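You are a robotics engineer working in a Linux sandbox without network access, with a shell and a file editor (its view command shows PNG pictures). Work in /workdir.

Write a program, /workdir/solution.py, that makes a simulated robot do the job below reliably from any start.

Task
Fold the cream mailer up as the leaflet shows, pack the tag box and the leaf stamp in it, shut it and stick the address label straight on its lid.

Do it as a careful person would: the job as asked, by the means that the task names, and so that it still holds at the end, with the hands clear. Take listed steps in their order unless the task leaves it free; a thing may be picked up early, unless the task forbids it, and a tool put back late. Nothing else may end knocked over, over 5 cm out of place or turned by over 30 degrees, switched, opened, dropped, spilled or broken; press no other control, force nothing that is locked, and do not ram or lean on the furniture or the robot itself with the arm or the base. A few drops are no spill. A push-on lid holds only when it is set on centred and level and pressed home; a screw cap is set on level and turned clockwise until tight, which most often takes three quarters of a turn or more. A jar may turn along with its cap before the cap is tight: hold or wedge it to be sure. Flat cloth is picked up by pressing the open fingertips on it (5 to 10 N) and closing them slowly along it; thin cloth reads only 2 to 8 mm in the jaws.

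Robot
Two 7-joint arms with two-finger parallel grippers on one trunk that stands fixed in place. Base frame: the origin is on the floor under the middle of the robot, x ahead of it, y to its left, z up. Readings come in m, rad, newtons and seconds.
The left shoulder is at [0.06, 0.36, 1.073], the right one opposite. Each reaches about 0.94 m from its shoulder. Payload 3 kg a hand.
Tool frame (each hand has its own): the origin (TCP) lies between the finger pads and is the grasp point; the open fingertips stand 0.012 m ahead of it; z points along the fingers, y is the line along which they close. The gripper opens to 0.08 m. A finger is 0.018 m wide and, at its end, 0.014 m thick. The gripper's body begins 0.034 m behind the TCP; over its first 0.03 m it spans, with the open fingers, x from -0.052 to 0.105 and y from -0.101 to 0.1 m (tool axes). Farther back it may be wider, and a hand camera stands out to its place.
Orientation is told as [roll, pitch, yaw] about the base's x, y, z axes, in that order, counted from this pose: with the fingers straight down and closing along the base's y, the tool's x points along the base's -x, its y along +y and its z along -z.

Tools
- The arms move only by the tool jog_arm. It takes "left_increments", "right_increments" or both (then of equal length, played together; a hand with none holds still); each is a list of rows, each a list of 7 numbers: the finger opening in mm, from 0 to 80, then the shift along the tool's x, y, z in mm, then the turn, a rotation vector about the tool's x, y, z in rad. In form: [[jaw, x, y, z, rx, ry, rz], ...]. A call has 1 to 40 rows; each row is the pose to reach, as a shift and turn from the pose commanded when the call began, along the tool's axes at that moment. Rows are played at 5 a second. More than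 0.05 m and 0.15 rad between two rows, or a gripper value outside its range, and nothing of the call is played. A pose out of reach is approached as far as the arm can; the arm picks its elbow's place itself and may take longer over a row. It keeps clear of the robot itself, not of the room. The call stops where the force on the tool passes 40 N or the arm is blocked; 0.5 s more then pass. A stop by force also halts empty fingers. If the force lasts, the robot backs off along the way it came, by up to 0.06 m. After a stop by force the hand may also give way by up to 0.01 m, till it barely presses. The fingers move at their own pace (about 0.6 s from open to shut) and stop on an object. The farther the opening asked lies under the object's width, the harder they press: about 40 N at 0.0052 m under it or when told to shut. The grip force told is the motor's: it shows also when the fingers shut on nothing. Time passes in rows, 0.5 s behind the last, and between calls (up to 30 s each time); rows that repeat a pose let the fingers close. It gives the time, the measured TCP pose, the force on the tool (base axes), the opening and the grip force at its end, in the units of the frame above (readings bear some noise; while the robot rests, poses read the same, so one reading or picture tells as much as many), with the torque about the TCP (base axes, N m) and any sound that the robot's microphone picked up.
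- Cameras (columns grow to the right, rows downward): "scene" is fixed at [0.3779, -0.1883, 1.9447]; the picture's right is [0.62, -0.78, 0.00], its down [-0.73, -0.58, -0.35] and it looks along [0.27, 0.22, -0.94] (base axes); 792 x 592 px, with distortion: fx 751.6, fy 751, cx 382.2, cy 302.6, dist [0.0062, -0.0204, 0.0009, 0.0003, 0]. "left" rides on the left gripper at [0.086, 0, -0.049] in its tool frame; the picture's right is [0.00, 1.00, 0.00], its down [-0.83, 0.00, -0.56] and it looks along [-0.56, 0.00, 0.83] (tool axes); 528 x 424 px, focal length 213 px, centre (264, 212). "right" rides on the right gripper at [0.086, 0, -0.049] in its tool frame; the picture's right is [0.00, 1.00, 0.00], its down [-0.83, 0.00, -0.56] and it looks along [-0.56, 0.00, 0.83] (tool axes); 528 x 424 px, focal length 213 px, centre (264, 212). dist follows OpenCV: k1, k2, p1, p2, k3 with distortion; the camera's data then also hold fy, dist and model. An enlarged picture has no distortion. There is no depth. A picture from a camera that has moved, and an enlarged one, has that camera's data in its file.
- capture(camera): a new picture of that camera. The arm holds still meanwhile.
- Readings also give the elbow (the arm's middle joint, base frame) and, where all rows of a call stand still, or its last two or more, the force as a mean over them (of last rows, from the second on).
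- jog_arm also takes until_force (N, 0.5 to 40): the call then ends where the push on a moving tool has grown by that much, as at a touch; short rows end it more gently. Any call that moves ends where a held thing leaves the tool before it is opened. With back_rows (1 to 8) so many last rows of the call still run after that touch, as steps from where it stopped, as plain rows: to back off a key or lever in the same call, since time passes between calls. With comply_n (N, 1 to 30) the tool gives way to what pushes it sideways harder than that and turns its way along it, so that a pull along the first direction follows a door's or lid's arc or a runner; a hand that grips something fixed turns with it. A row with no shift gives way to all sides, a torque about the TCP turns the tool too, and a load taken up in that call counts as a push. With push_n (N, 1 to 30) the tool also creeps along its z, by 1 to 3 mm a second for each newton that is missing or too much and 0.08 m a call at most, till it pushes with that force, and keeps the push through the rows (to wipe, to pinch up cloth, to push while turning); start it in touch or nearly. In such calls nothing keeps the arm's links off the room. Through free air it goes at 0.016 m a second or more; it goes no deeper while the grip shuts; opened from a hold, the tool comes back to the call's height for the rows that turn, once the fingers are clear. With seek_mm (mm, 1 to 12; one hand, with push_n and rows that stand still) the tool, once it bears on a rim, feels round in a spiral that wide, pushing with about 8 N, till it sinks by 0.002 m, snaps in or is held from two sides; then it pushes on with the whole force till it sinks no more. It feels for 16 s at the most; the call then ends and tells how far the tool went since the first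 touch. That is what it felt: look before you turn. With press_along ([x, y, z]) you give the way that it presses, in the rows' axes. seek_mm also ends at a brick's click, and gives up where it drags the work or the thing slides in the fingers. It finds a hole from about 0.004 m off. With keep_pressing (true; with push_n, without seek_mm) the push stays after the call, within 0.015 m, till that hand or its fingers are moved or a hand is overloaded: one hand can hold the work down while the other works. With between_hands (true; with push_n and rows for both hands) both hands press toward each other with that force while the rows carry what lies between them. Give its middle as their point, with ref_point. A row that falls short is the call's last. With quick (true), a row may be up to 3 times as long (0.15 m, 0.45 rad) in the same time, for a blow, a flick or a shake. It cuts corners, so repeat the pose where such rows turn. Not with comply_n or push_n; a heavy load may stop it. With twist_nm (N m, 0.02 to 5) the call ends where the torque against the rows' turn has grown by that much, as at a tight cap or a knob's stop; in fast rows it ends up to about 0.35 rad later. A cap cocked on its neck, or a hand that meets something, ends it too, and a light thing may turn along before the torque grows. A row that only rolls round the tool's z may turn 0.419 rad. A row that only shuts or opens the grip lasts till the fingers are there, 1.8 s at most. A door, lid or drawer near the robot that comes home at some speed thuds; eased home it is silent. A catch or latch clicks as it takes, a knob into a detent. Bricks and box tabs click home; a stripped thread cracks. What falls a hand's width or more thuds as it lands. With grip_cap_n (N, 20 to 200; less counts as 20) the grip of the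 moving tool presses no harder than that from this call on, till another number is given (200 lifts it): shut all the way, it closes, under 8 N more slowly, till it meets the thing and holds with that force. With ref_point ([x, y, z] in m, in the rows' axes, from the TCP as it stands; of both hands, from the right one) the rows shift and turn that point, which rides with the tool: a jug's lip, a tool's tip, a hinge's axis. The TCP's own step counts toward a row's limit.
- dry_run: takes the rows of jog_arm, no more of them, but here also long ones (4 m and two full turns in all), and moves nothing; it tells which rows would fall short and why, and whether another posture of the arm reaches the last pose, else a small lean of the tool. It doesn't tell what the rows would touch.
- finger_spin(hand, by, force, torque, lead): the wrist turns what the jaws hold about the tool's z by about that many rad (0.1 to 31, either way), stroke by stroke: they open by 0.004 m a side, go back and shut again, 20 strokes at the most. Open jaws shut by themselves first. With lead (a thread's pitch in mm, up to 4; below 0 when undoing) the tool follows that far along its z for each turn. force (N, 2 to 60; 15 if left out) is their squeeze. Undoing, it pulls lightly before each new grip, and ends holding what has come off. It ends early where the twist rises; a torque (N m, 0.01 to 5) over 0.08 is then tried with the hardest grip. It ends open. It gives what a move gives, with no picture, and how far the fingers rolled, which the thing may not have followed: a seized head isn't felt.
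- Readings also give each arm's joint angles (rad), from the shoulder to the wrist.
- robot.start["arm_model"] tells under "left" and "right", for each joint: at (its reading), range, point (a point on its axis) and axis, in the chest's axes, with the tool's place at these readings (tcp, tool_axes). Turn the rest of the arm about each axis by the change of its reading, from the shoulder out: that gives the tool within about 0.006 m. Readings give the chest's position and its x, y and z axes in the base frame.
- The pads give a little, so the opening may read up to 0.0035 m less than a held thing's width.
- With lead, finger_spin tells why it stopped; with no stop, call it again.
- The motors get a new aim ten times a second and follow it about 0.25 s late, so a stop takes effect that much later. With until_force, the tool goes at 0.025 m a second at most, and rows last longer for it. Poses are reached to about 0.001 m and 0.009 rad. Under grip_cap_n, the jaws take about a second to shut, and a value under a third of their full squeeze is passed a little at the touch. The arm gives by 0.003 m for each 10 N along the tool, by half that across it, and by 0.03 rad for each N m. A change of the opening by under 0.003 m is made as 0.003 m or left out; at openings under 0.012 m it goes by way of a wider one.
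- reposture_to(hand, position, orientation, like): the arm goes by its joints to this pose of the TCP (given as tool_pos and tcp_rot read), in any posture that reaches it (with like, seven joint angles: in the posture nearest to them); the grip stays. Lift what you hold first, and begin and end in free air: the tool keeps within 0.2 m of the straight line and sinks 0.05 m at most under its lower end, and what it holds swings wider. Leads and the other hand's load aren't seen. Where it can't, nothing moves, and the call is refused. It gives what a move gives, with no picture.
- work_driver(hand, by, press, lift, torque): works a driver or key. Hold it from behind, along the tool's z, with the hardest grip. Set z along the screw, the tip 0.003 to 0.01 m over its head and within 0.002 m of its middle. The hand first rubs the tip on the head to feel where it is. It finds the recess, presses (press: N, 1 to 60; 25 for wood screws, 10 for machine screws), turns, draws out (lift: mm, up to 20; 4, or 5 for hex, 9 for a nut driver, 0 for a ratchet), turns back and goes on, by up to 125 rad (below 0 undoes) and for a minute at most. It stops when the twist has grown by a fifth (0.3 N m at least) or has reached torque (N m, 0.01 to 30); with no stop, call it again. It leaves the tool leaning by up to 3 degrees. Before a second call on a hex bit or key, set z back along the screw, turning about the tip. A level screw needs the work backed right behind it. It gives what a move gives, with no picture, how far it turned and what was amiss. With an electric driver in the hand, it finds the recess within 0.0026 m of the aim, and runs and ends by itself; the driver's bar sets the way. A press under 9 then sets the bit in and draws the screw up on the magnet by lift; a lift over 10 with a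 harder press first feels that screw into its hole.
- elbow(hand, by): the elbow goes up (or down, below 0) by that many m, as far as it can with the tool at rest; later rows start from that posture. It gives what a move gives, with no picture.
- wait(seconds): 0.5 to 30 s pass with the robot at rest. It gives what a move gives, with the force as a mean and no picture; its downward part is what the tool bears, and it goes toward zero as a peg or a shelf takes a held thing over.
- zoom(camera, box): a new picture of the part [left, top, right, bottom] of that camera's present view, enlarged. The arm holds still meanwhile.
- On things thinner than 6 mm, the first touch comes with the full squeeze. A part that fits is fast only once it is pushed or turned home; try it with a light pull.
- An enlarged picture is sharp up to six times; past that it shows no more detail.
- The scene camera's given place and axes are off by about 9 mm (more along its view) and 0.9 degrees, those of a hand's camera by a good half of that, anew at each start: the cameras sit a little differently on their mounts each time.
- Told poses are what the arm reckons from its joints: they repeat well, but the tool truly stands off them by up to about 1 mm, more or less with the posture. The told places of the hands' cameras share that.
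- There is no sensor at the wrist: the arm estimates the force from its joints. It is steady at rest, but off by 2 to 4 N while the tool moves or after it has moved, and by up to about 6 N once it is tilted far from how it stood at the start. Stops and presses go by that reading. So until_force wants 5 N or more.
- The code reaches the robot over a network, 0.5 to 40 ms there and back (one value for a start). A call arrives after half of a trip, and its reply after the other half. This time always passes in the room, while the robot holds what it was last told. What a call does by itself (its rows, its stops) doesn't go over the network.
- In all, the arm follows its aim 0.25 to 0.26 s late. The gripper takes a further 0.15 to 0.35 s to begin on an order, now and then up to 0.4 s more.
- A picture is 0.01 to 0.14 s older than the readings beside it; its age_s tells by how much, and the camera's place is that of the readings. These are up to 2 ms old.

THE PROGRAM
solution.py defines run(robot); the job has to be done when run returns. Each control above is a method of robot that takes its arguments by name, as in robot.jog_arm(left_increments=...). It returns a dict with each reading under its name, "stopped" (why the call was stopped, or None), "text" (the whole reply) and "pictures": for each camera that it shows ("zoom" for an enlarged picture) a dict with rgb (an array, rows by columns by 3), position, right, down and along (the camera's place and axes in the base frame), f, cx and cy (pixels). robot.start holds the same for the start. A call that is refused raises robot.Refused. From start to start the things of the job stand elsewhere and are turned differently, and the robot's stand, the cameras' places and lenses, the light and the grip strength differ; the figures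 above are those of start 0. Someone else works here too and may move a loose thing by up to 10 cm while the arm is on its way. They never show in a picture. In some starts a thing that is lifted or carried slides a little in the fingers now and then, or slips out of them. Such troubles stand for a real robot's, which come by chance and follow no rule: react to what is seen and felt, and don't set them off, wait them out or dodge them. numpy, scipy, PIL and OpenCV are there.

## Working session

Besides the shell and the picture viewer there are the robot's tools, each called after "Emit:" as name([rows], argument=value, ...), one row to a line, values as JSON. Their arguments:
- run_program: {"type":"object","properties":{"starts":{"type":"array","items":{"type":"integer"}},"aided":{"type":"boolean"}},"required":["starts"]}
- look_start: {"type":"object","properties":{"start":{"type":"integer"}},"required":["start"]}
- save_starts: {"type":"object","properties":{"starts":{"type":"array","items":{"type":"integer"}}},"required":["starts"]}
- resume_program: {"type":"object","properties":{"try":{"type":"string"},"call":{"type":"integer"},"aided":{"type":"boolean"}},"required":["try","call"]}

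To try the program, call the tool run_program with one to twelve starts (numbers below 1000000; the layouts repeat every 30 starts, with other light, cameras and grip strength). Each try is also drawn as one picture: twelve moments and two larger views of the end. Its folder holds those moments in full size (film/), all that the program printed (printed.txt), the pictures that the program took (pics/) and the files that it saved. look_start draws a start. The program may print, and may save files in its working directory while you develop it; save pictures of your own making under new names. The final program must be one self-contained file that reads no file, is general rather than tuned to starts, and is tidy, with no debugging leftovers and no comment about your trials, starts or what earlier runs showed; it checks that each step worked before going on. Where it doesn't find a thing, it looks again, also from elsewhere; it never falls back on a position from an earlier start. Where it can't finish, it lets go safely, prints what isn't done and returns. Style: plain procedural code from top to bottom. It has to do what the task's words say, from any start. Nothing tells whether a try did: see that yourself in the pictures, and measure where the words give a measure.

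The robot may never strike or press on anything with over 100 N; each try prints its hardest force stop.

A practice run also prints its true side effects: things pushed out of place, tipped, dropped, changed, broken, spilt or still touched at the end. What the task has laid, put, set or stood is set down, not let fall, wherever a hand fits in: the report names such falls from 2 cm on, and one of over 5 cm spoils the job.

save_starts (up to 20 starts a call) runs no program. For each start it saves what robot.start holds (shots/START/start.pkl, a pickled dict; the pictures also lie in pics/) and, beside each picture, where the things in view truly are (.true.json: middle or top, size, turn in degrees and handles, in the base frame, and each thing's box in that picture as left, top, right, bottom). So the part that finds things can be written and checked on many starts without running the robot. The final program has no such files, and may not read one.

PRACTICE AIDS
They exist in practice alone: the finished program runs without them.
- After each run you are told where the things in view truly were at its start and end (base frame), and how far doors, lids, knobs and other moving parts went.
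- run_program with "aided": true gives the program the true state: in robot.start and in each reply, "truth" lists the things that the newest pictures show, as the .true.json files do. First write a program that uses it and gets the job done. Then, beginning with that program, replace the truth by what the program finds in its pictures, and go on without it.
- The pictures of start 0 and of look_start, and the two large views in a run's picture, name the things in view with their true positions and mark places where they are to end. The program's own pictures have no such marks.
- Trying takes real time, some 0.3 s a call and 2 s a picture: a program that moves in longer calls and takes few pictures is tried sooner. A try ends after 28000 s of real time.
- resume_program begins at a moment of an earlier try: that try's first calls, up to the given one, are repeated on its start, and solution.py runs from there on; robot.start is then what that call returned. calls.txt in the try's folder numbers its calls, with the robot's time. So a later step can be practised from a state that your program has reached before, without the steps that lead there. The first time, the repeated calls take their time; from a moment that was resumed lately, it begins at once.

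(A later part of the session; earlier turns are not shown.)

Emit:
run_program(starts=[329,359,321,322,389,343], aided=true)

```text
start 329: the program ran to its end; ended at 958 s after 586 calls; force stops 2, the hardest at 40 N; side effects: none; picture: runs/067_start329/film.png
truly, at the start (base frame, m): cream mailer middle [0.652, 0.299, 0.741], turned -60.0 degrees; tag box middle [0.614, -0.077, 0.757], turned -4.0 degrees; cream mailer inside top [0.656, 0.301, 0.743], turned -60.0 degrees; leaf stamp middle [0.607, -0.176, 0.758], turned -90.0 degrees; address label middle [0.741, -0.136, 0.824], turned -94.0 degrees; label feeder middle [0.791, -0.139, 0.786], turned -94.0 degrees; brown project board middle [0.705, -0.133, 0.744], turned -94.0 degrees; cream mailer left front ear middle [0.519, 0.357, 0.741], turned to -0.0 degrees (shut 90.0, open 0.0); cream mailer front wall middle [0.576, 0.255, 0.741], turned to 0.0 degrees (shut 90.0, open 0.0); cream mailer left outer wall middle [0.591, 0.406, 0.741], turned to -0.0 degrees (shut 90.0, open 0.0); cream mailer left wall top middle [0.575, 0.435, 0.741], turned to 0.0 degrees (shut 90.0, open 0.0); cream mailer left inner wall middle [0.559, 0.463, 0.741], turned to 0.0 degrees (shut 90.0, open 0.0); cream mailer right inner wall middle [0.746, 0.136, 0.741], turned to 0.0 degrees (shut 90.0, open 0.0); cream mailer right front ear middle [0.635, 0.155, 0.741], turned to -0.0 degrees (shut 90.0, open 0.0); cream mailer right wall top middle [0.73, 0.164, 0.741], turned to 0.0 degrees (shut 90.0, open 0.0); cream mailer left back ear middle [0.67, 0.444, 0.741], turned to 0.0 degrees (shut 90.0, open 0.0)
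truly, at the end (base frame, m): cream mailer middle [0.569, 0.194, 0.741], turned -90.0 degrees; address label middle [0.569, 0.174, 0.8], turned -89.0 degrees; cream mailer right wall top middle [0.57, 0.104, 0.801], turned to 86.1 degrees (shut 90.0, open 0.0); cream mailer left wall top middle [0.569, 0.284, 0.801], turned to 87.1 degrees (shut 90.0, open 0.0); cream mailer right front ear middle [0.536, 0.104, 0.77], turned to 89.5 degrees (shut 90.0, open 0.0); cream mailer right outer wall middle [0.57, 0.1, 0.771], turned to 89.5 degrees (shut 90.0, open 0.0); cream mailer left outer wall middle [0.569, 0.287, 0.771], turned to 89.5 degrees (shut 90.0, open 0.0); cream mailer right inner wall middle [0.569, 0.107, 0.772], turned to 93.1 degrees (shut 90.0, open 0.0); cream mailer right lid wing middle [0.57, 0.113, 0.776], turned to 92.1 degrees (shut 90.0, open 0.0); cream mailer left inner wall middle [0.569, 0.28, 0.772], turned to 92.2 degrees (shut 90.0, open 0.0); cream mailer left lid wing middle [0.569, 0.275, 0.776], turned to 92.1 degrees (shut 90.0, open 0.0); brown project board middle [0.705, -0.133, 0.744], turned -94.0 degrees; cream mailer lid middle [0.57, 0.194, 0.798], turned to 91.5 degrees (shut 90.0, open 0.0); felt pad middle [0.677, 0.663, 0.764], turned -90.0 degrees; cream mailer front wall middle [0.51, 0.194, 0.771], turned to 89.4 degrees (shut 90.0, open 0.0); cream mailer tuck flap middle [0.513, 0.194, 0.77], turned to 88.0 degrees (shut 90.0, open 0.0)
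truly, parts that move: cream mailer left front ear turns from 90 (shut) to 0 (open) degrees: -0 at the start, -21.1 to 153.6 on the way, 89.5 at the end; cream mailer front wall turns from 90 (shut) to 0 (open) degrees: 0 at the start, -0.1 to 143.9 on the way, 89.4 at the end; cream mailer left outer wall turns from 90 (shut) to 0 (open) degrees: -0 at the start, -0.1 to 90.5 on the way, 89.5 at the end; cream mailer left wall top turns from 90 (shut) to 0 (open) degrees: 0 at the start, -2.2 to 90.3 on the way, 87.1 at the end; cream mailer left inner wall turns from 90 (shut) to 0 (open) degrees: 0 at the start, 0 to 129.6 on the way, 92.2 at the end; cream mailer right inner wall turns from 90 (shut) to 0 (open) degrees: 0 at the start, 0 to 131.9 on the way, 93.1 at the end; cream mailer right front ear turns from 90 (shut) to 0 (open) degrees: -0 at the start, -21.1 to 155.7 on the way, 89.5 at the end; cream mailer right wall top turns from 90 (shut) to 0 (open) degrees: 0 at the start, -2.6 to 89.4 on the way, 86.1 at the end

start 359: the program ran to its end; ended at 999 s after 611 calls; force stops 1, the hardest at 43 N; side effects: none; picture: runs/067_start359/film.png
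truly, at the start (base frame, m): cream mailer middle [0.652, 0.3, 0.741], turned -60.0 degrees; tag box middle [0.614, -0.076, 0.757], turned -4.0 degrees; cream mailer inside top [0.656, 0.302, 0.743], turned -60.0 degrees; leaf stamp middle [0.607, -0.176, 0.758], turned -90.0 degrees; address label middle [0.741, -0.135, 0.824], turned -94.0 degrees; cream mailer left outer wall middle [0.591, 0.406, 0.741], turned to -0.0 degrees (shut 90.0, open 0.0); cream mailer left front ear middle [0.519, 0.357, 0.741], turned to -0.0 degrees (shut 90.0, open 0.0); cream mailer left wall top middle [0.575, 0.435, 0.741], turned to 0.0 degrees (shut 90.0, open 0.0); cream mailer left inner wall middle [0.559, 0.463, 0.741], turned to 0.0 degrees (shut 90.0, open 0.0); cream mailer front wall middle [0.576, 0.256, 0.741], turned to 0.0 degrees (shut 90.0, open 0.0); cream mailer left back ear middle [0.67, 0.444, 0.741], turned to 0.0 degrees (shut 90.0, open 0.0); cream mailer back wall middle [0.729, 0.344, 0.741], turned to -0.0 degrees (shut 90.0, open 0.0); cream mailer left lid wing middle [0.754, 0.478, 0.741], turned to 0.0 degrees (shut 90.0, open 0.0); cream mailer right front ear middle [0.635, 0.156, 0.741], turned to -0.0 degrees (shut 90.0, open 0.0); cream mailer right outer wall middle [0.714, 0.193, 0.741], turned to -0.0 degrees (shut 90.0, open 0.0); cream mailer lid middle [0.804, 0.387, 0.741], turned to -0.0 degrees (shut 90.0, open 0.0)
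truly, at the end (base frame, m): cream mailer middle [0.528, 0.22, 0.741], turned -88.0 degrees; address label middle [0.529, 0.201, 0.8], turned -87.0 degrees; cream mailer right wall top middle [0.53, 0.129, 0.801], turned to 85.7 degrees (shut 90.0, open 0.0); cream mailer left wall top middle [0.525, 0.31, 0.801], turned to 86.2 degrees (shut 90.0, open 0.0); cream mailer right front ear middle [0.497, 0.128, 0.77], turned to 89.5 degrees (shut 90.0, open 0.0); cream mailer right outer wall middle [0.531, 0.126, 0.771], turned to 89.5 degrees (shut 90.0, open 0.0); cream mailer left front ear middle [0.492, 0.309, 0.77], turned to 89.5 degrees (shut 90.0, open 0.0); cream mailer left outer wall middle [0.525, 0.313, 0.771], turned to 89.5 degrees (shut 90.0, open 0.0); cream mailer right inner wall middle [0.53, 0.133, 0.772], turned to 93.6 degrees (shut 90.0, open 0.0); cream mailer right lid wing middle [0.531, 0.139, 0.776], turned to 93.1 degrees (shut 90.0, open 0.0); cream mailer left inner wall middle [0.525, 0.306, 0.772], turned to 93.0 degrees (shut 90.0, open 0.0); cream mailer left lid wing middle [0.526, 0.301, 0.776], turned to 91.9 degrees (shut 90.0, open 0.0); cream mailer lid middle [0.528, 0.22, 0.798], turned to 91.5 degrees (shut 90.0, open 0.0); brown project board middle [0.705, -0.133, 0.744], turned -94.0 degrees; cream mailer front wall middle [0.468, 0.218, 0.771], turned to 89.4 degrees (shut 90.0, open 0.0); cream mailer tuck flap middle [0.472, 0.218, 0.77], turned to 88.0 degrees (shut 90.0, open 0.0)
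truly, parts that move: cream mailer left outer wall turns from 90 (shut) to 0 (open) degrees: -0 at the start, -0.2 to 90.5 on the way, 89.5 at the end; cream mailer left front ear turns from 90 (shut) to 0 (open) degrees: -0 at the start, -27.9 to 150.8 on the way, 89.5 at the end; cream mailer left wall top turns from 90 (shut) to 0 (open) degrees: 0 at the start, -2.6 to 90.1 on the way, 86.2 at the end; cream mailer left inner wall turns from 90 (shut) to 0 (open) degrees: 0 at the start, 0 to 128.3 on the way, 93 at the end; cream mailer front wall turns from 90 (shut) to 0 (open) degrees: 0 at the start, -0.9 to 146.5 on the way, 89.4 at the end; cream mailer left back ear turns from 90 (shut) to 0 (open) degrees: 0 at the start, -0.1 to 155.3 on the way, 89.5 at the end; cream mailer back wall turns from 90 (shut) to 0 (open) degrees: -0 at the start, -0.5 to 91.3 on the way, 90.8 at the end; cream mailer left lid wing turns from 90 (shut) to 0 (open) degrees: 0 at the start, 0 to 155.8 on the way, 91.9 at the end

start 321: the program ran to its end; ended at 919 s after 567 calls; force stops 2, the hardest at 40 N; side effects: none; picture: runs/067_start321/film.png
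truly, at the start (base frame, m): cream mailer middle [0.585, 0.201, 0.741], turned -90.0 degrees; tag box middle [0.548, -0.168, 0.757], turned -2.0 degrees; cream mailer inside top [0.589, 0.201, 0.743], turned -90.0 degrees; leaf stamp middle [0.545, -0.268, 0.758], turned -88.0 degrees; address label middle [0.678, -0.222, 0.824], turned -92.0 degrees; label feeder middle [0.728, -0.224, 0.786], turned -92.0 degrees; brown project board middle [0.642, -0.221, 0.744], turned -92.0 degrees; cream mailer front wall middle [0.497, 0.201, 0.741], turned to 0.0 degrees (shut 90.0, open 0.0); cream mailer left front ear middle [0.498, 0.317, 0.741], turned to -0.0 degrees (shut 90.0, open 0.0); cream mailer left outer wall middle [0.585, 0.324, 0.741], turned to -0.0 degrees (shut 90.0, open 0.0); cream mailer right front ear middle [0.498, 0.085, 0.741], turned to -0.0 degrees (shut 90.0, open 0.0); cream mailer left wall top middle [0.585, 0.357, 0.741], turned to 0.0 degrees (shut 90.0, open 0.0); cream mailer left inner wall middle [0.585, 0.389, 0.741], turned to 0.0 degrees (shut 90.0, open 0.0); cream mailer right outer wall middle [0.586, 0.078, 0.741], turned to -0.0 degrees (shut 90.0, open 0.0); cream mailer back wall middle [0.674, 0.201, 0.741], turned to -0.0 degrees (shut 90.0, open 0.0); cream mailer left back ear middle [0.672, 0.317, 0.741], turned to 0.0 degrees (shut 90.0, open 0.0)
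truly, at the end (base frame, m): address label middle [0.527, 0.116, 0.8], turned -88.0 degrees; cream mailer right wall top middle [0.528, 0.045, 0.801], turned to 86.4 degrees (shut 90.0, open 0.0); cream mailer left wall top middle [0.525, 0.225, 0.801], turned to 86.8 degrees (shut 90.0, open 0.0); cream mailer right front ear middle [0.495, 0.044, 0.77], turned to 89.5 degrees (shut 90.0, open 0.0); cream mailer right outer wall middle [0.528, 0.042, 0.771], turned to 89.5 degrees (shut 90.0, open 0.0); cream mailer left front ear middle [0.491, 0.225, 0.77], turned to 89.5 degrees (shut 90.0, open 0.0); cream mailer left outer wall middle [0.524, 0.229, 0.771], turned to 89.5 degrees (shut 90.0, open 0.0); cream mailer right inner wall middle [0.528, 0.049, 0.772], turned to 92.9 degrees (shut 90.0, open 0.0); cream mailer right lid wing middle [0.529, 0.054, 0.776], turned to 91.4 degrees (shut 90.0, open 0.0); cream mailer left inner wall middle [0.525, 0.222, 0.772], turned to 92.5 degrees (shut 90.0, open 0.0); cream mailer left lid wing middle [0.525, 0.216, 0.776], turned to 93.4 degrees (shut 90.0, open 0.0); brown project board middle [0.642, -0.221, 0.744], turned -92.0 degrees; felt pad middle [0.627, 0.563, 0.764], turned -90.0 degrees; label feeder middle [0.728, -0.224, 0.786], turned -92.0 degrees; cream mailer lid middle [0.527, 0.135, 0.798], turned to 91.5 degrees (shut 90.0, open 0.0); cream mailer front wall middle [0.467, 0.134, 0.771], turned to 89.4 degrees (shut 90.0, open 0.0)
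truly, parts that move: cream mailer front wall turns from 90 (shut) to 0 (open) degrees: 0 at the start, -0.9 to 147 on the way, 89.4 at the end; cream mailer left front ear turns from 90 (shut) to 0 (open) degrees: -0 at the start, -28.4 to 149.9 on the way, 89.5 at the end; cream mailer left outer wall turns from 90 (shut) to 0 (open) degrees: -0 at the start, -0.1 to 90.5 on the way, 89.5 at the end; cream mailer right front ear turns from 90 (shut) to 0 (open) degrees: -0 at the start, -28.4 to 153.1 on the way, 89.5 at the end; cream mailer left wall top turns from 90 (shut) to 0 (open) degrees: 0 at the start, -2 to 90 on the way, 86.8 at the end; cream mailer left inner wall turns from 90 (shut) to 0 (open) degrees: 0 at the start, 0 to 125.1 on the way, 92.5 at the end; cream mailer right outer wall turns from 90 (shut) to 0 (open) degrees: -0 at the start, -0.1 to 90.5 on the way, 89.5 at the end; cream mailer back wall turns from 90 (shut) to 0 (open) degrees: -0 at the start, -0 to 91.3 on the way, 90.8 at the end

start 322: the program ran to its end; ended at 987 s after 600 calls; force stops 0; side effects: none; picture: runs/067_start322/film.png
truly, at the start (base frame, m): cream mailer middle [0.516, 0.194, 0.741], turned -103.0 degrees; tag box middle [0.51, -0.171, 0.757], turned -4.0 degrees; cream mailer inside top [0.52, 0.193, 0.743], turned -103.0 degrees; leaf stamp middle [0.504, -0.271, 0.758], turned -90.0 degrees; address label middle [0.638, -0.23, 0.824], turned -94.0 degrees; cream mailer left outer wall middle [0.544, 0.314, 0.741], turned to -0.0 degrees (shut 90.0, open 0.0); cream mailer left back ear middle [0.627, 0.287, 0.741], turned to 0.0 degrees (shut 90.0, open 0.0); cream mailer left wall top middle [0.551, 0.346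, 0.741], turned to 0.0 degrees (shut 90.0, open 0.0); cream mailer back wall middle [0.602, 0.174, 0.741], turned to -0.0 degrees (shut 90.0, open 0.0); label feeder middle [0.688, -0.233, 0.786], turned -94.0 degrees; cream mailer left inner wall middle [0.559, 0.377, 0.741], turned to 0.0 degrees (shut 90.0, open 0.0); cream mailer left front ear middle [0.457, 0.327, 0.741], turned to -0.0 degrees (shut 90.0, open 0.0); cream mailer front wall middle [0.43, 0.214, 0.741], turned to 0.0 degrees (shut 90.0, open 0.0); cream mailer left lid wing middle [0.711, 0.255, 0.741], turned to 0.0 degrees (shut 90.0, open 0.0); cream mailer lid middle [0.687, 0.154, 0.741], turned to -0.0 degrees (shut 90.0, open 0.0); brown project board middle [0.602, -0.227, 0.744], turned -94.0 degrees
truly, at the end (base frame, m): cream mailer middle [0.523, 0.138, 0.741], turned -90.0 degrees; address label middle [0.523, 0.119, 0.8], turned -88.0 degrees; cream mailer right wall top middle [0.523, 0.048, 0.801], turned to 86.5 degrees (shut 90.0, open 0.0); cream mailer left wall top middle [0.523, 0.228, 0.801], turned to 86.9 degrees (shut 90.0, open 0.0); cream mailer right front ear middle [0.49, 0.048, 0.77], turned to 89.5 degrees (shut 90.0, open 0.0); cream mailer right outer wall middle [0.523, 0.045, 0.771], turned to 89.5 degrees (shut 90.0, open 0.0); cream mailer left front ear middle [0.49, 0.228, 0.77], turned to 89.5 degrees (shut 90.0, open 0.0); cream mailer left outer wall middle [0.523, 0.232, 0.771], turned to 89.5 degrees (shut 90.0, open 0.0); cream mailer right inner wall middle [0.523, 0.052, 0.772], turned to 92.8 degrees (shut 90.0, open 0.0); cream mailer right lid wing middle [0.523, 0.056, 0.776], turned to 89.8 degrees (shut 90.0, open 0.0); cream mailer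 left inner wall middle [0.523, 0.224, 0.772], turned to 92.4 degrees (shut 90.0, open 0.0); felt pad middle [0.577, 0.563, 0.764], turned -90.0 degrees; brown project board middle [0.602, -0.227, 0.744], turned -94.0 degrees; cream mailer left lid wing middle [0.523, 0.219, 0.776], turned to 91.8 degrees (shut 90.0, open 0.0); label feeder middle [0.688, -0.233, 0.786], turned -94.0 degrees; cream mailer lid middle [0.523, 0.138, 0.798], turned to 91.5 degrees (shut 90.0, open 0.0)
truly, parts that move: cream mailer left outer wall turns from 90 (shut) to 0 (open) degrees: -0 at the start, -0.1 to 90.5 on the way, 89.5 at the end; cream mailer left back ear turns from 90 (shut) to 0 (open) degrees: 0 at the start, 0 to 152.6 on the way, 89.5 at the end; cream mailer left wall top turns from 90 (shut) to 0 (open) degrees: 0 at the start, -2.5 to 90.5 on the way, 86.9 at the end; cream mailer back wall turns from 90 (shut) to 0 (open) degrees: -0 at the start, -0 to 91.3 on the way, 90.8 at the end; cream mailer left inner wall turns from 90 (shut) to 0 (open) degrees: 0 at the start, 0 to 128.9 on the way, 92.4 at the end; cream mailer left front ear turns from 90 (shut) to 0 (open) degrees: -0 at the start, -27.9 to 152.7 on the way, 89.5 at the end; cream mailer front wall turns from 90 (shut) to 0 (open) degrees: 0 at the start, 0 to 146.6 on the way, 89.4 at the end; cream mailer left lid wing turns from 90 (shut) to 0 (open) degrees: 0 at the start, 0 to 157.9 on the way, 91.8 at the end

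start 389: the program ran to its end; ended at 1005 s after 625 calls; force stops 3, the hardest at 40 N; side effects: none; picture: runs/067_start389/film.png
truly, at the start (base frame, m): cream mailer middle [0.652, 0.3, 0.741], turned -60.0 degrees; tag box middle [0.614, -0.076, 0.757], turned -4.0 degrees; cream mailer inside top [0.656, 0.302, 0.743], turned -60.0 degrees; leaf stamp middle [0.607, -0.176, 0.758], turned -90.0 degrees; address label middle [0.741, -0.135, 0.824], turned -94.0 degrees; cream mailer front wall middle [0.576, 0.256, 0.741], turned to 0.0 degrees (shut 90.0, open 0.0); cream mailer left front ear middle [0.519, 0.357, 0.741], turned to -0.0 degrees (shut 90.0, open 0.0); cream mailer right front ear middle [0.635, 0.156, 0.741], turned to -0.0 degrees (shut 90.0, open 0.0); cream mailer left outer wall middle [0.591, 0.406, 0.741], turned to -0.0 degrees (shut 90.0, open 0.0); cream mailer left wall top middle [0.575, 0.435, 0.741], turned to 0.0 degrees (shut 90.0, open 0.0); cream mailer left inner wall middle [0.559, 0.463, 0.741], turned to 0.0 degrees (shut 90.0, open 0.0); brown project board middle [0.705, -0.133, 0.744], turned -94.0 degrees; cream mailer right outer wall middle [0.714, 0.193, 0.741], turned to -0.0 degrees (shut 90.0, open 0.0); cream mailer right wall top middle [0.73, 0.165, 0.741], turned to 0.0 degrees (shut 90.0, open 0.0); label feeder middle [0.791, -0.139, 0.786], turned -94.0 degrees; cream mailer back wall middle [0.729, 0.344, 0.741], turned to -0.0 degrees (shut 90.0, open 0.0)
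truly, at the end (base frame, m): address label middle [0.58, 0.164, 0.8], turned -88.0 degrees; cream mailer right wall top middle [0.578, 0.095, 0.801], turned to 86.4 degrees (shut 90.0, open 0.0); cream mailer left wall top middle [0.576, 0.275, 0.801], turned to 87.8 degrees (shut 90.0, open 0.0); cream mailer right outer wall middle [0.578, 0.092, 0.771], turned to 89.5 degrees (shut 90.0, open 0.0); cream mailer left outer wall middle [0.576, 0.279, 0.771], turned to 89.5 degrees (shut 90.0, open 0.0); cream mailer right inner wall middle [0.578, 0.099, 0.772], turned to 92.9 degrees (shut 90.0, open 0.0); cream mailer right lid wing middle [0.578, 0.104, 0.776], turned to 91.3 degrees (shut 90.0, open 0.0); cream mailer left inner wall middle [0.576, 0.272, 0.772], turned to 91.5 degrees (shut 90.0, open 0.0); cream mailer left lid wing middle [0.577, 0.266, 0.776], turned to 92.2 degrees (shut 90.0, open 0.0); brown project board middle [0.705, -0.133, 0.744], turned -94.0 degrees; cream mailer lid middle [0.578, 0.185, 0.798], turned to 91.5 degrees (shut 90.0, open 0.0); label feeder middle [0.791, -0.139, 0.786], turned -94.0 degrees; felt pad middle [0.677, 0.663, 0.764], turned -90.0 degrees; cream mailer front wall middle [0.518, 0.185, 0.771], turned to 89.4 degrees (shut 90.0, open 0.0); cream mailer tuck flap middle [0.521, 0.185, 0.77], turned to 88.0 degrees (shut 90.0, open 0.0); cream mailer back wall middle [0.636, 0.186, 0.771], turned to 90.8 degrees (shut 90.0, open 0.0)
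truly, parts that move: cream mailer front wall turns from 90 (shut) to 0 (open) degrees: 0 at the start, -0.4 to 144.1 on the way, 89.4 at the end; cream mailer left front ear turns from 90 (shut) to 0 (open) degrees: -0 at the start, -21.8 to 151.6 on the way, 89.5 at the end; cream mailer right front ear turns from 90 (shut) to 0 (open) degrees: -0 at the start, -21.8 to 154.8 on the way, 89.5 at the end; cream mailer left outer wall turns from 90 (shut) to 0 (open) degrees: -0 at the start, -0.1 to 90.5 on the way, 89.5 at the end; cream mailer left wall top turns from 90 (shut) to 0 (open) degrees: 0 at the start, -2.7 to 91.1 on the way, 87.8 at the end; cream mailer left inner wall turns from 90 (shut) to 0 (open) degrees: 0 at the start, 0 to 127.1 on the way, 91.5 at the end; cream mailer right outer wall turns from 90 (shut) to 0 (open) degrees: -0 at the start, -0.1 to 90.5 on the way, 89.5 at the end; cream mailer right wall top turns from 90 (shut) to 0 (open) degrees: 0 at the start, -1.9 to 89.6 on the way, 86.4 at the end

start 343: the program ran to its end; ended at 952 s after 585 calls; force stops 1, the hardest at 40 N; side effects: none; picture: runs/067_start343/film.png
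truly, at the start (base frame, m): cream mailer middle [0.559, 0.347, 0.741], turned -98.0 degrees; tag box middle [0.496, -0.03, 0.757], turned -5.0 degrees; cream mailer inside top [0.563, 0.346, 0.743], turned -98.0 degrees; leaf stamp middle [0.488, -0.13, 0.758], turned -91.0 degrees; address label middle [0.622, -0.09, 0.824], turned -95.0 degrees; label feeder middle [0.672, -0.094, 0.786], turned -95.0 degrees; cream mailer right front ear middle [0.456, 0.244, 0.741], turned to -0.0 degrees (shut 90.0, open 0.0); cream mailer front wall middle [0.472, 0.359, 0.741], turned to 0.0 degrees (shut 90.0, open 0.0); cream mailer right outer wall middle [0.542, 0.225, 0.741], turned to -0.0 degrees (shut 90.0, open 0.0); cream mailer right wall top middle [0.537, 0.193, 0.741], turned to 0.0 degrees (shut 90.0, open 0.0); brown project board middle [0.586, -0.087, 0.744], turned -95.0 degrees; cream mailer right inner wall middle [0.533, 0.161, 0.741], turned to 0.0 degrees (shut 90.0, open 0.0); cream mailer right back ear middle [0.629, 0.22, 0.741], turned to 0.0 degrees (shut 90.0, open 0.0); cream mailer back wall middle [0.647, 0.335, 0.741], turned to -0.0 degrees (shut 90.0, open 0.0); cream mailer left front ear middle [0.489, 0.474, 0.741], turned to -0.0 degrees (shut 90.0, open 0.0); cream mailer left outer wall middle [0.576, 0.469, 0.741], turned to -0.0 degrees (shut 90.0, open 0.0)
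truly, at the end (base frame, m): address label middle [0.524, 0.247, 0.8], turned -87.0 degrees; cream mailer right wall top middle [0.524, 0.179, 0.801], turned to 86.2 degrees (shut 90.0, open 0.0); cream mailer left wall top middle [0.519, 0.359, 0.801], turned to 87.2 degrees (shut 90.0, open 0.0); brown project board middle [0.586, -0.087, 0.744], turned -95.0 degrees; cream mailer right outer wall middle [0.525, 0.176, 0.771], turned to 89.5 degrees (shut 90.0, open 0.0); cream mailer left outer wall middle [0.519, 0.363, 0.771], turned to 89.5 degrees (shut 90.0, open 0.0); cream mailer right inner wall middle [0.524, 0.183, 0.772], turned to 93.1 degrees (shut 90.0, open 0.0); cream mailer right lid wing middle [0.525, 0.188, 0.776], turned to 90.9 degrees (shut 90.0, open 0.0); cream mailer left inner wall middle [0.519, 0.355, 0.772], turned to 92.1 degrees (shut 90.0, open 0.0); cream mailer left lid wing middle [0.52, 0.35, 0.776], turned to 93.4 degrees (shut 90.0, open 0.0); label feeder middle [0.672, -0.094, 0.786], turned -95.0 degrees; felt pad middle [0.577, 0.713, 0.764], turned -90.0 degrees; cream mailer lid middle [0.522, 0.269, 0.798], turned to 91.5 degrees (shut 90.0, open 0.0); cream mailer front wall middle [0.462, 0.267, 0.771], turned to 89.4 degrees (shut 90.0, open 0.0); cream mailer tuck flap middle [0.465, 0.267, 0.77], turned to 88.0 degrees (shut 90.0, open 0.0); red leaf blotter middle [0.675, 0.713, 0.764], turned -90.0 degrees
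truly, parts that move: cream mailer right front ear turns from 90 (shut) to 0 (open) degrees: -0 at the start, -27.9 to 151.8 on the way, 89.5 at the end; cream mailer front wall turns from 90 (shut) to 0 (open) degrees: 0 at the start, 0 to 146.8 on the way, 89.4 at the end; cream mailer right outer wall turns from 90 (shut) to 0 (open) degrees: -0 at the start, -0.1 to 90.5 on the way, 89.5 at the end; cream mailer right wall top turns from 90 (shut) to 0 (open) degrees: 0 at the start, -2.1 to 89.3 on the way, 86.2 at the end; cream mailer right inner wall turns from 90 (shut) to 0 (open) degrees: 0 at the start, 0 to 132.4 on the way, 93.1 at the end; cream mailer right back ear turns from 90 (shut) to 0 (open) degrees: 0 at the start, 0 to 154.7 on the way, 89.5 at the end; cream mailer back wall turns from 90 (shut) to 0 (open) degrees: -0 at the start, -0 to 91.3 on the way, 90.8 at the end; cream mailer left front ear turns from 90 (shut) to 0 (open) degrees: -0 at the start, -27.9 to 150.2 on the way, 89.5 at the end
```

```bash
cd /workdir && ls runs | tail -20 && grep -E "VISION FAIL|!! TROUBLE|hanging|laid|MOVED" runs/067_*/log.txt | cut -c1-220; wc -l dev/*.py solution.py
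```

```text
064_start136
065_start136
066_start300
066_start302
066_start314
066_start315
066_start317
066_start319
066_start320
066_start321
066_start322
066_start326
066_start328
066_start329
067_start321
067_start322
067_start329
067_start343
067_start359
067_start389
runs/067_start321/log.txt:hanging [ -0.  -14.6 115.5] 1.6 0.99
runs/067_start321/log.txt:laid [  0.7 -18.8  62.1] 0.1 0.99
runs/067_start322/log.txt:hanging [ -1.  -12.9 115.4] 1.5 0.89
runs/067_start322/log.txt:laid [ -0.3 -17.6  63.1] 0.5 1.0
runs/067_start329/log.txt:hanging [ -1.  -16.  114.4] 1.8 1.0
runs/067_start329/log.txt:laid [ -0.5 -18.9  61.3] -0.3 0.99
runs/067_start343/log.txt:hanging [  1.1 -18.5 113.6] 2.0 0.92
runs/067_start343/log.txt:laid [  1.6 -22.1  61.5] 0.5 1.0
runs/067_start359/log.txt:look#54 l share 0.73 ('wing', 1)=100 err[-0.2  1.5 -0. ] true 92 VISION FAIL
runs/067_start359/log.txt:hanging [  0.2 -13.6 115.1] 1.6 0.97
runs/067_start359/log.txt:laid [  1.5 -18.3  61.5] 0.7 1.0
runs/067_start389/log.txt:hanging [  1.6 -16.5 115.6] 1.4 0.98
runs/067_start389/log.txt:laid [  2.5 -19.   63.7] 0.4 0.97
    25 dev/aid.py
    75 dev/aided.py
    62 dev/aided_053.py
    37 dev/arms.py
    85 dev/debug.py
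    16 dev/final.py
   747 dev/fold.py
   503 dev/fold_053.py
   652 dev/fold_056.py
   679 dev/fold_057.py
   715 dev/fold_063.py
   407 dev/fold_old.py
    33 dev/kin.py
    49 dev/lib0.py
    15 dev/looks.py
   111 dev/model.py
   109 dev/model_056.py
   109 dev/model_057.py
     5 dev/model_dev.py
    41 dev/model_old.py
    14 dev/mont.py
   245 dev/motion.py
   237 dev/motion_057.py
   237 dev/motion_063.py
    50 dev/off.py
    23 dev/reg.py
    23 dev/resid.py
   283 dev/see.py
   252 dev/see_056.py
   274 dev/see_057.py
   275 dev/see_063.py
    12 dev/sheet.py
    48 dev/stub.py
    15 dev/tv.py
    19 dev/vis.py
  1579 solution.py
  8061 total
```

```bash
cd /workdir; cat dev/final.py; cat dev/mk.sh
```

```text
import re
head = '''"""Fold a mailer, pack the tag box and the leaf stamp in it, shut it and stick the address label on its lid.

The hand cameras fit a model of the mailer's panels to their pictures, which gives its place and the angle of
each flap. One hand holds the work while the other folds. Card springs back, so a flap is folded well past
its angle, held there, and looked at again before the next step.
"""
'''
t = ''.join(open(f'/workdir/dev/{f}.py').read() for f in ('motion', 'model', 'see', 'fold'))
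t = re.sub(r'(?m)^ *(log|trace)\(.*\n', '', t)
t = t.replace("""    except state['robot'].Refused:
        return
""", """    except state['robot'].Refused:
        pass
""")
open('/workdir/solution.py', 'w').write(head + t)
#!/bin/bash
# usage: mk.sh            -> whole program with logging and shadow checks
#        mk.sh - <<EOF body of run() EOF
cd /workdir; { cat dev/motion.py dev/model.py dev/see.py dev/fold.py dev/kin.py dev/debug.py dev/aided.py; if [ "$1" = - ]; then echo; echo; echo "def run(robot):"; echo "    begin(robot)"; sed 's/^/    /'; fi; } > solution.py; python3 -m py_compile solution.py
```

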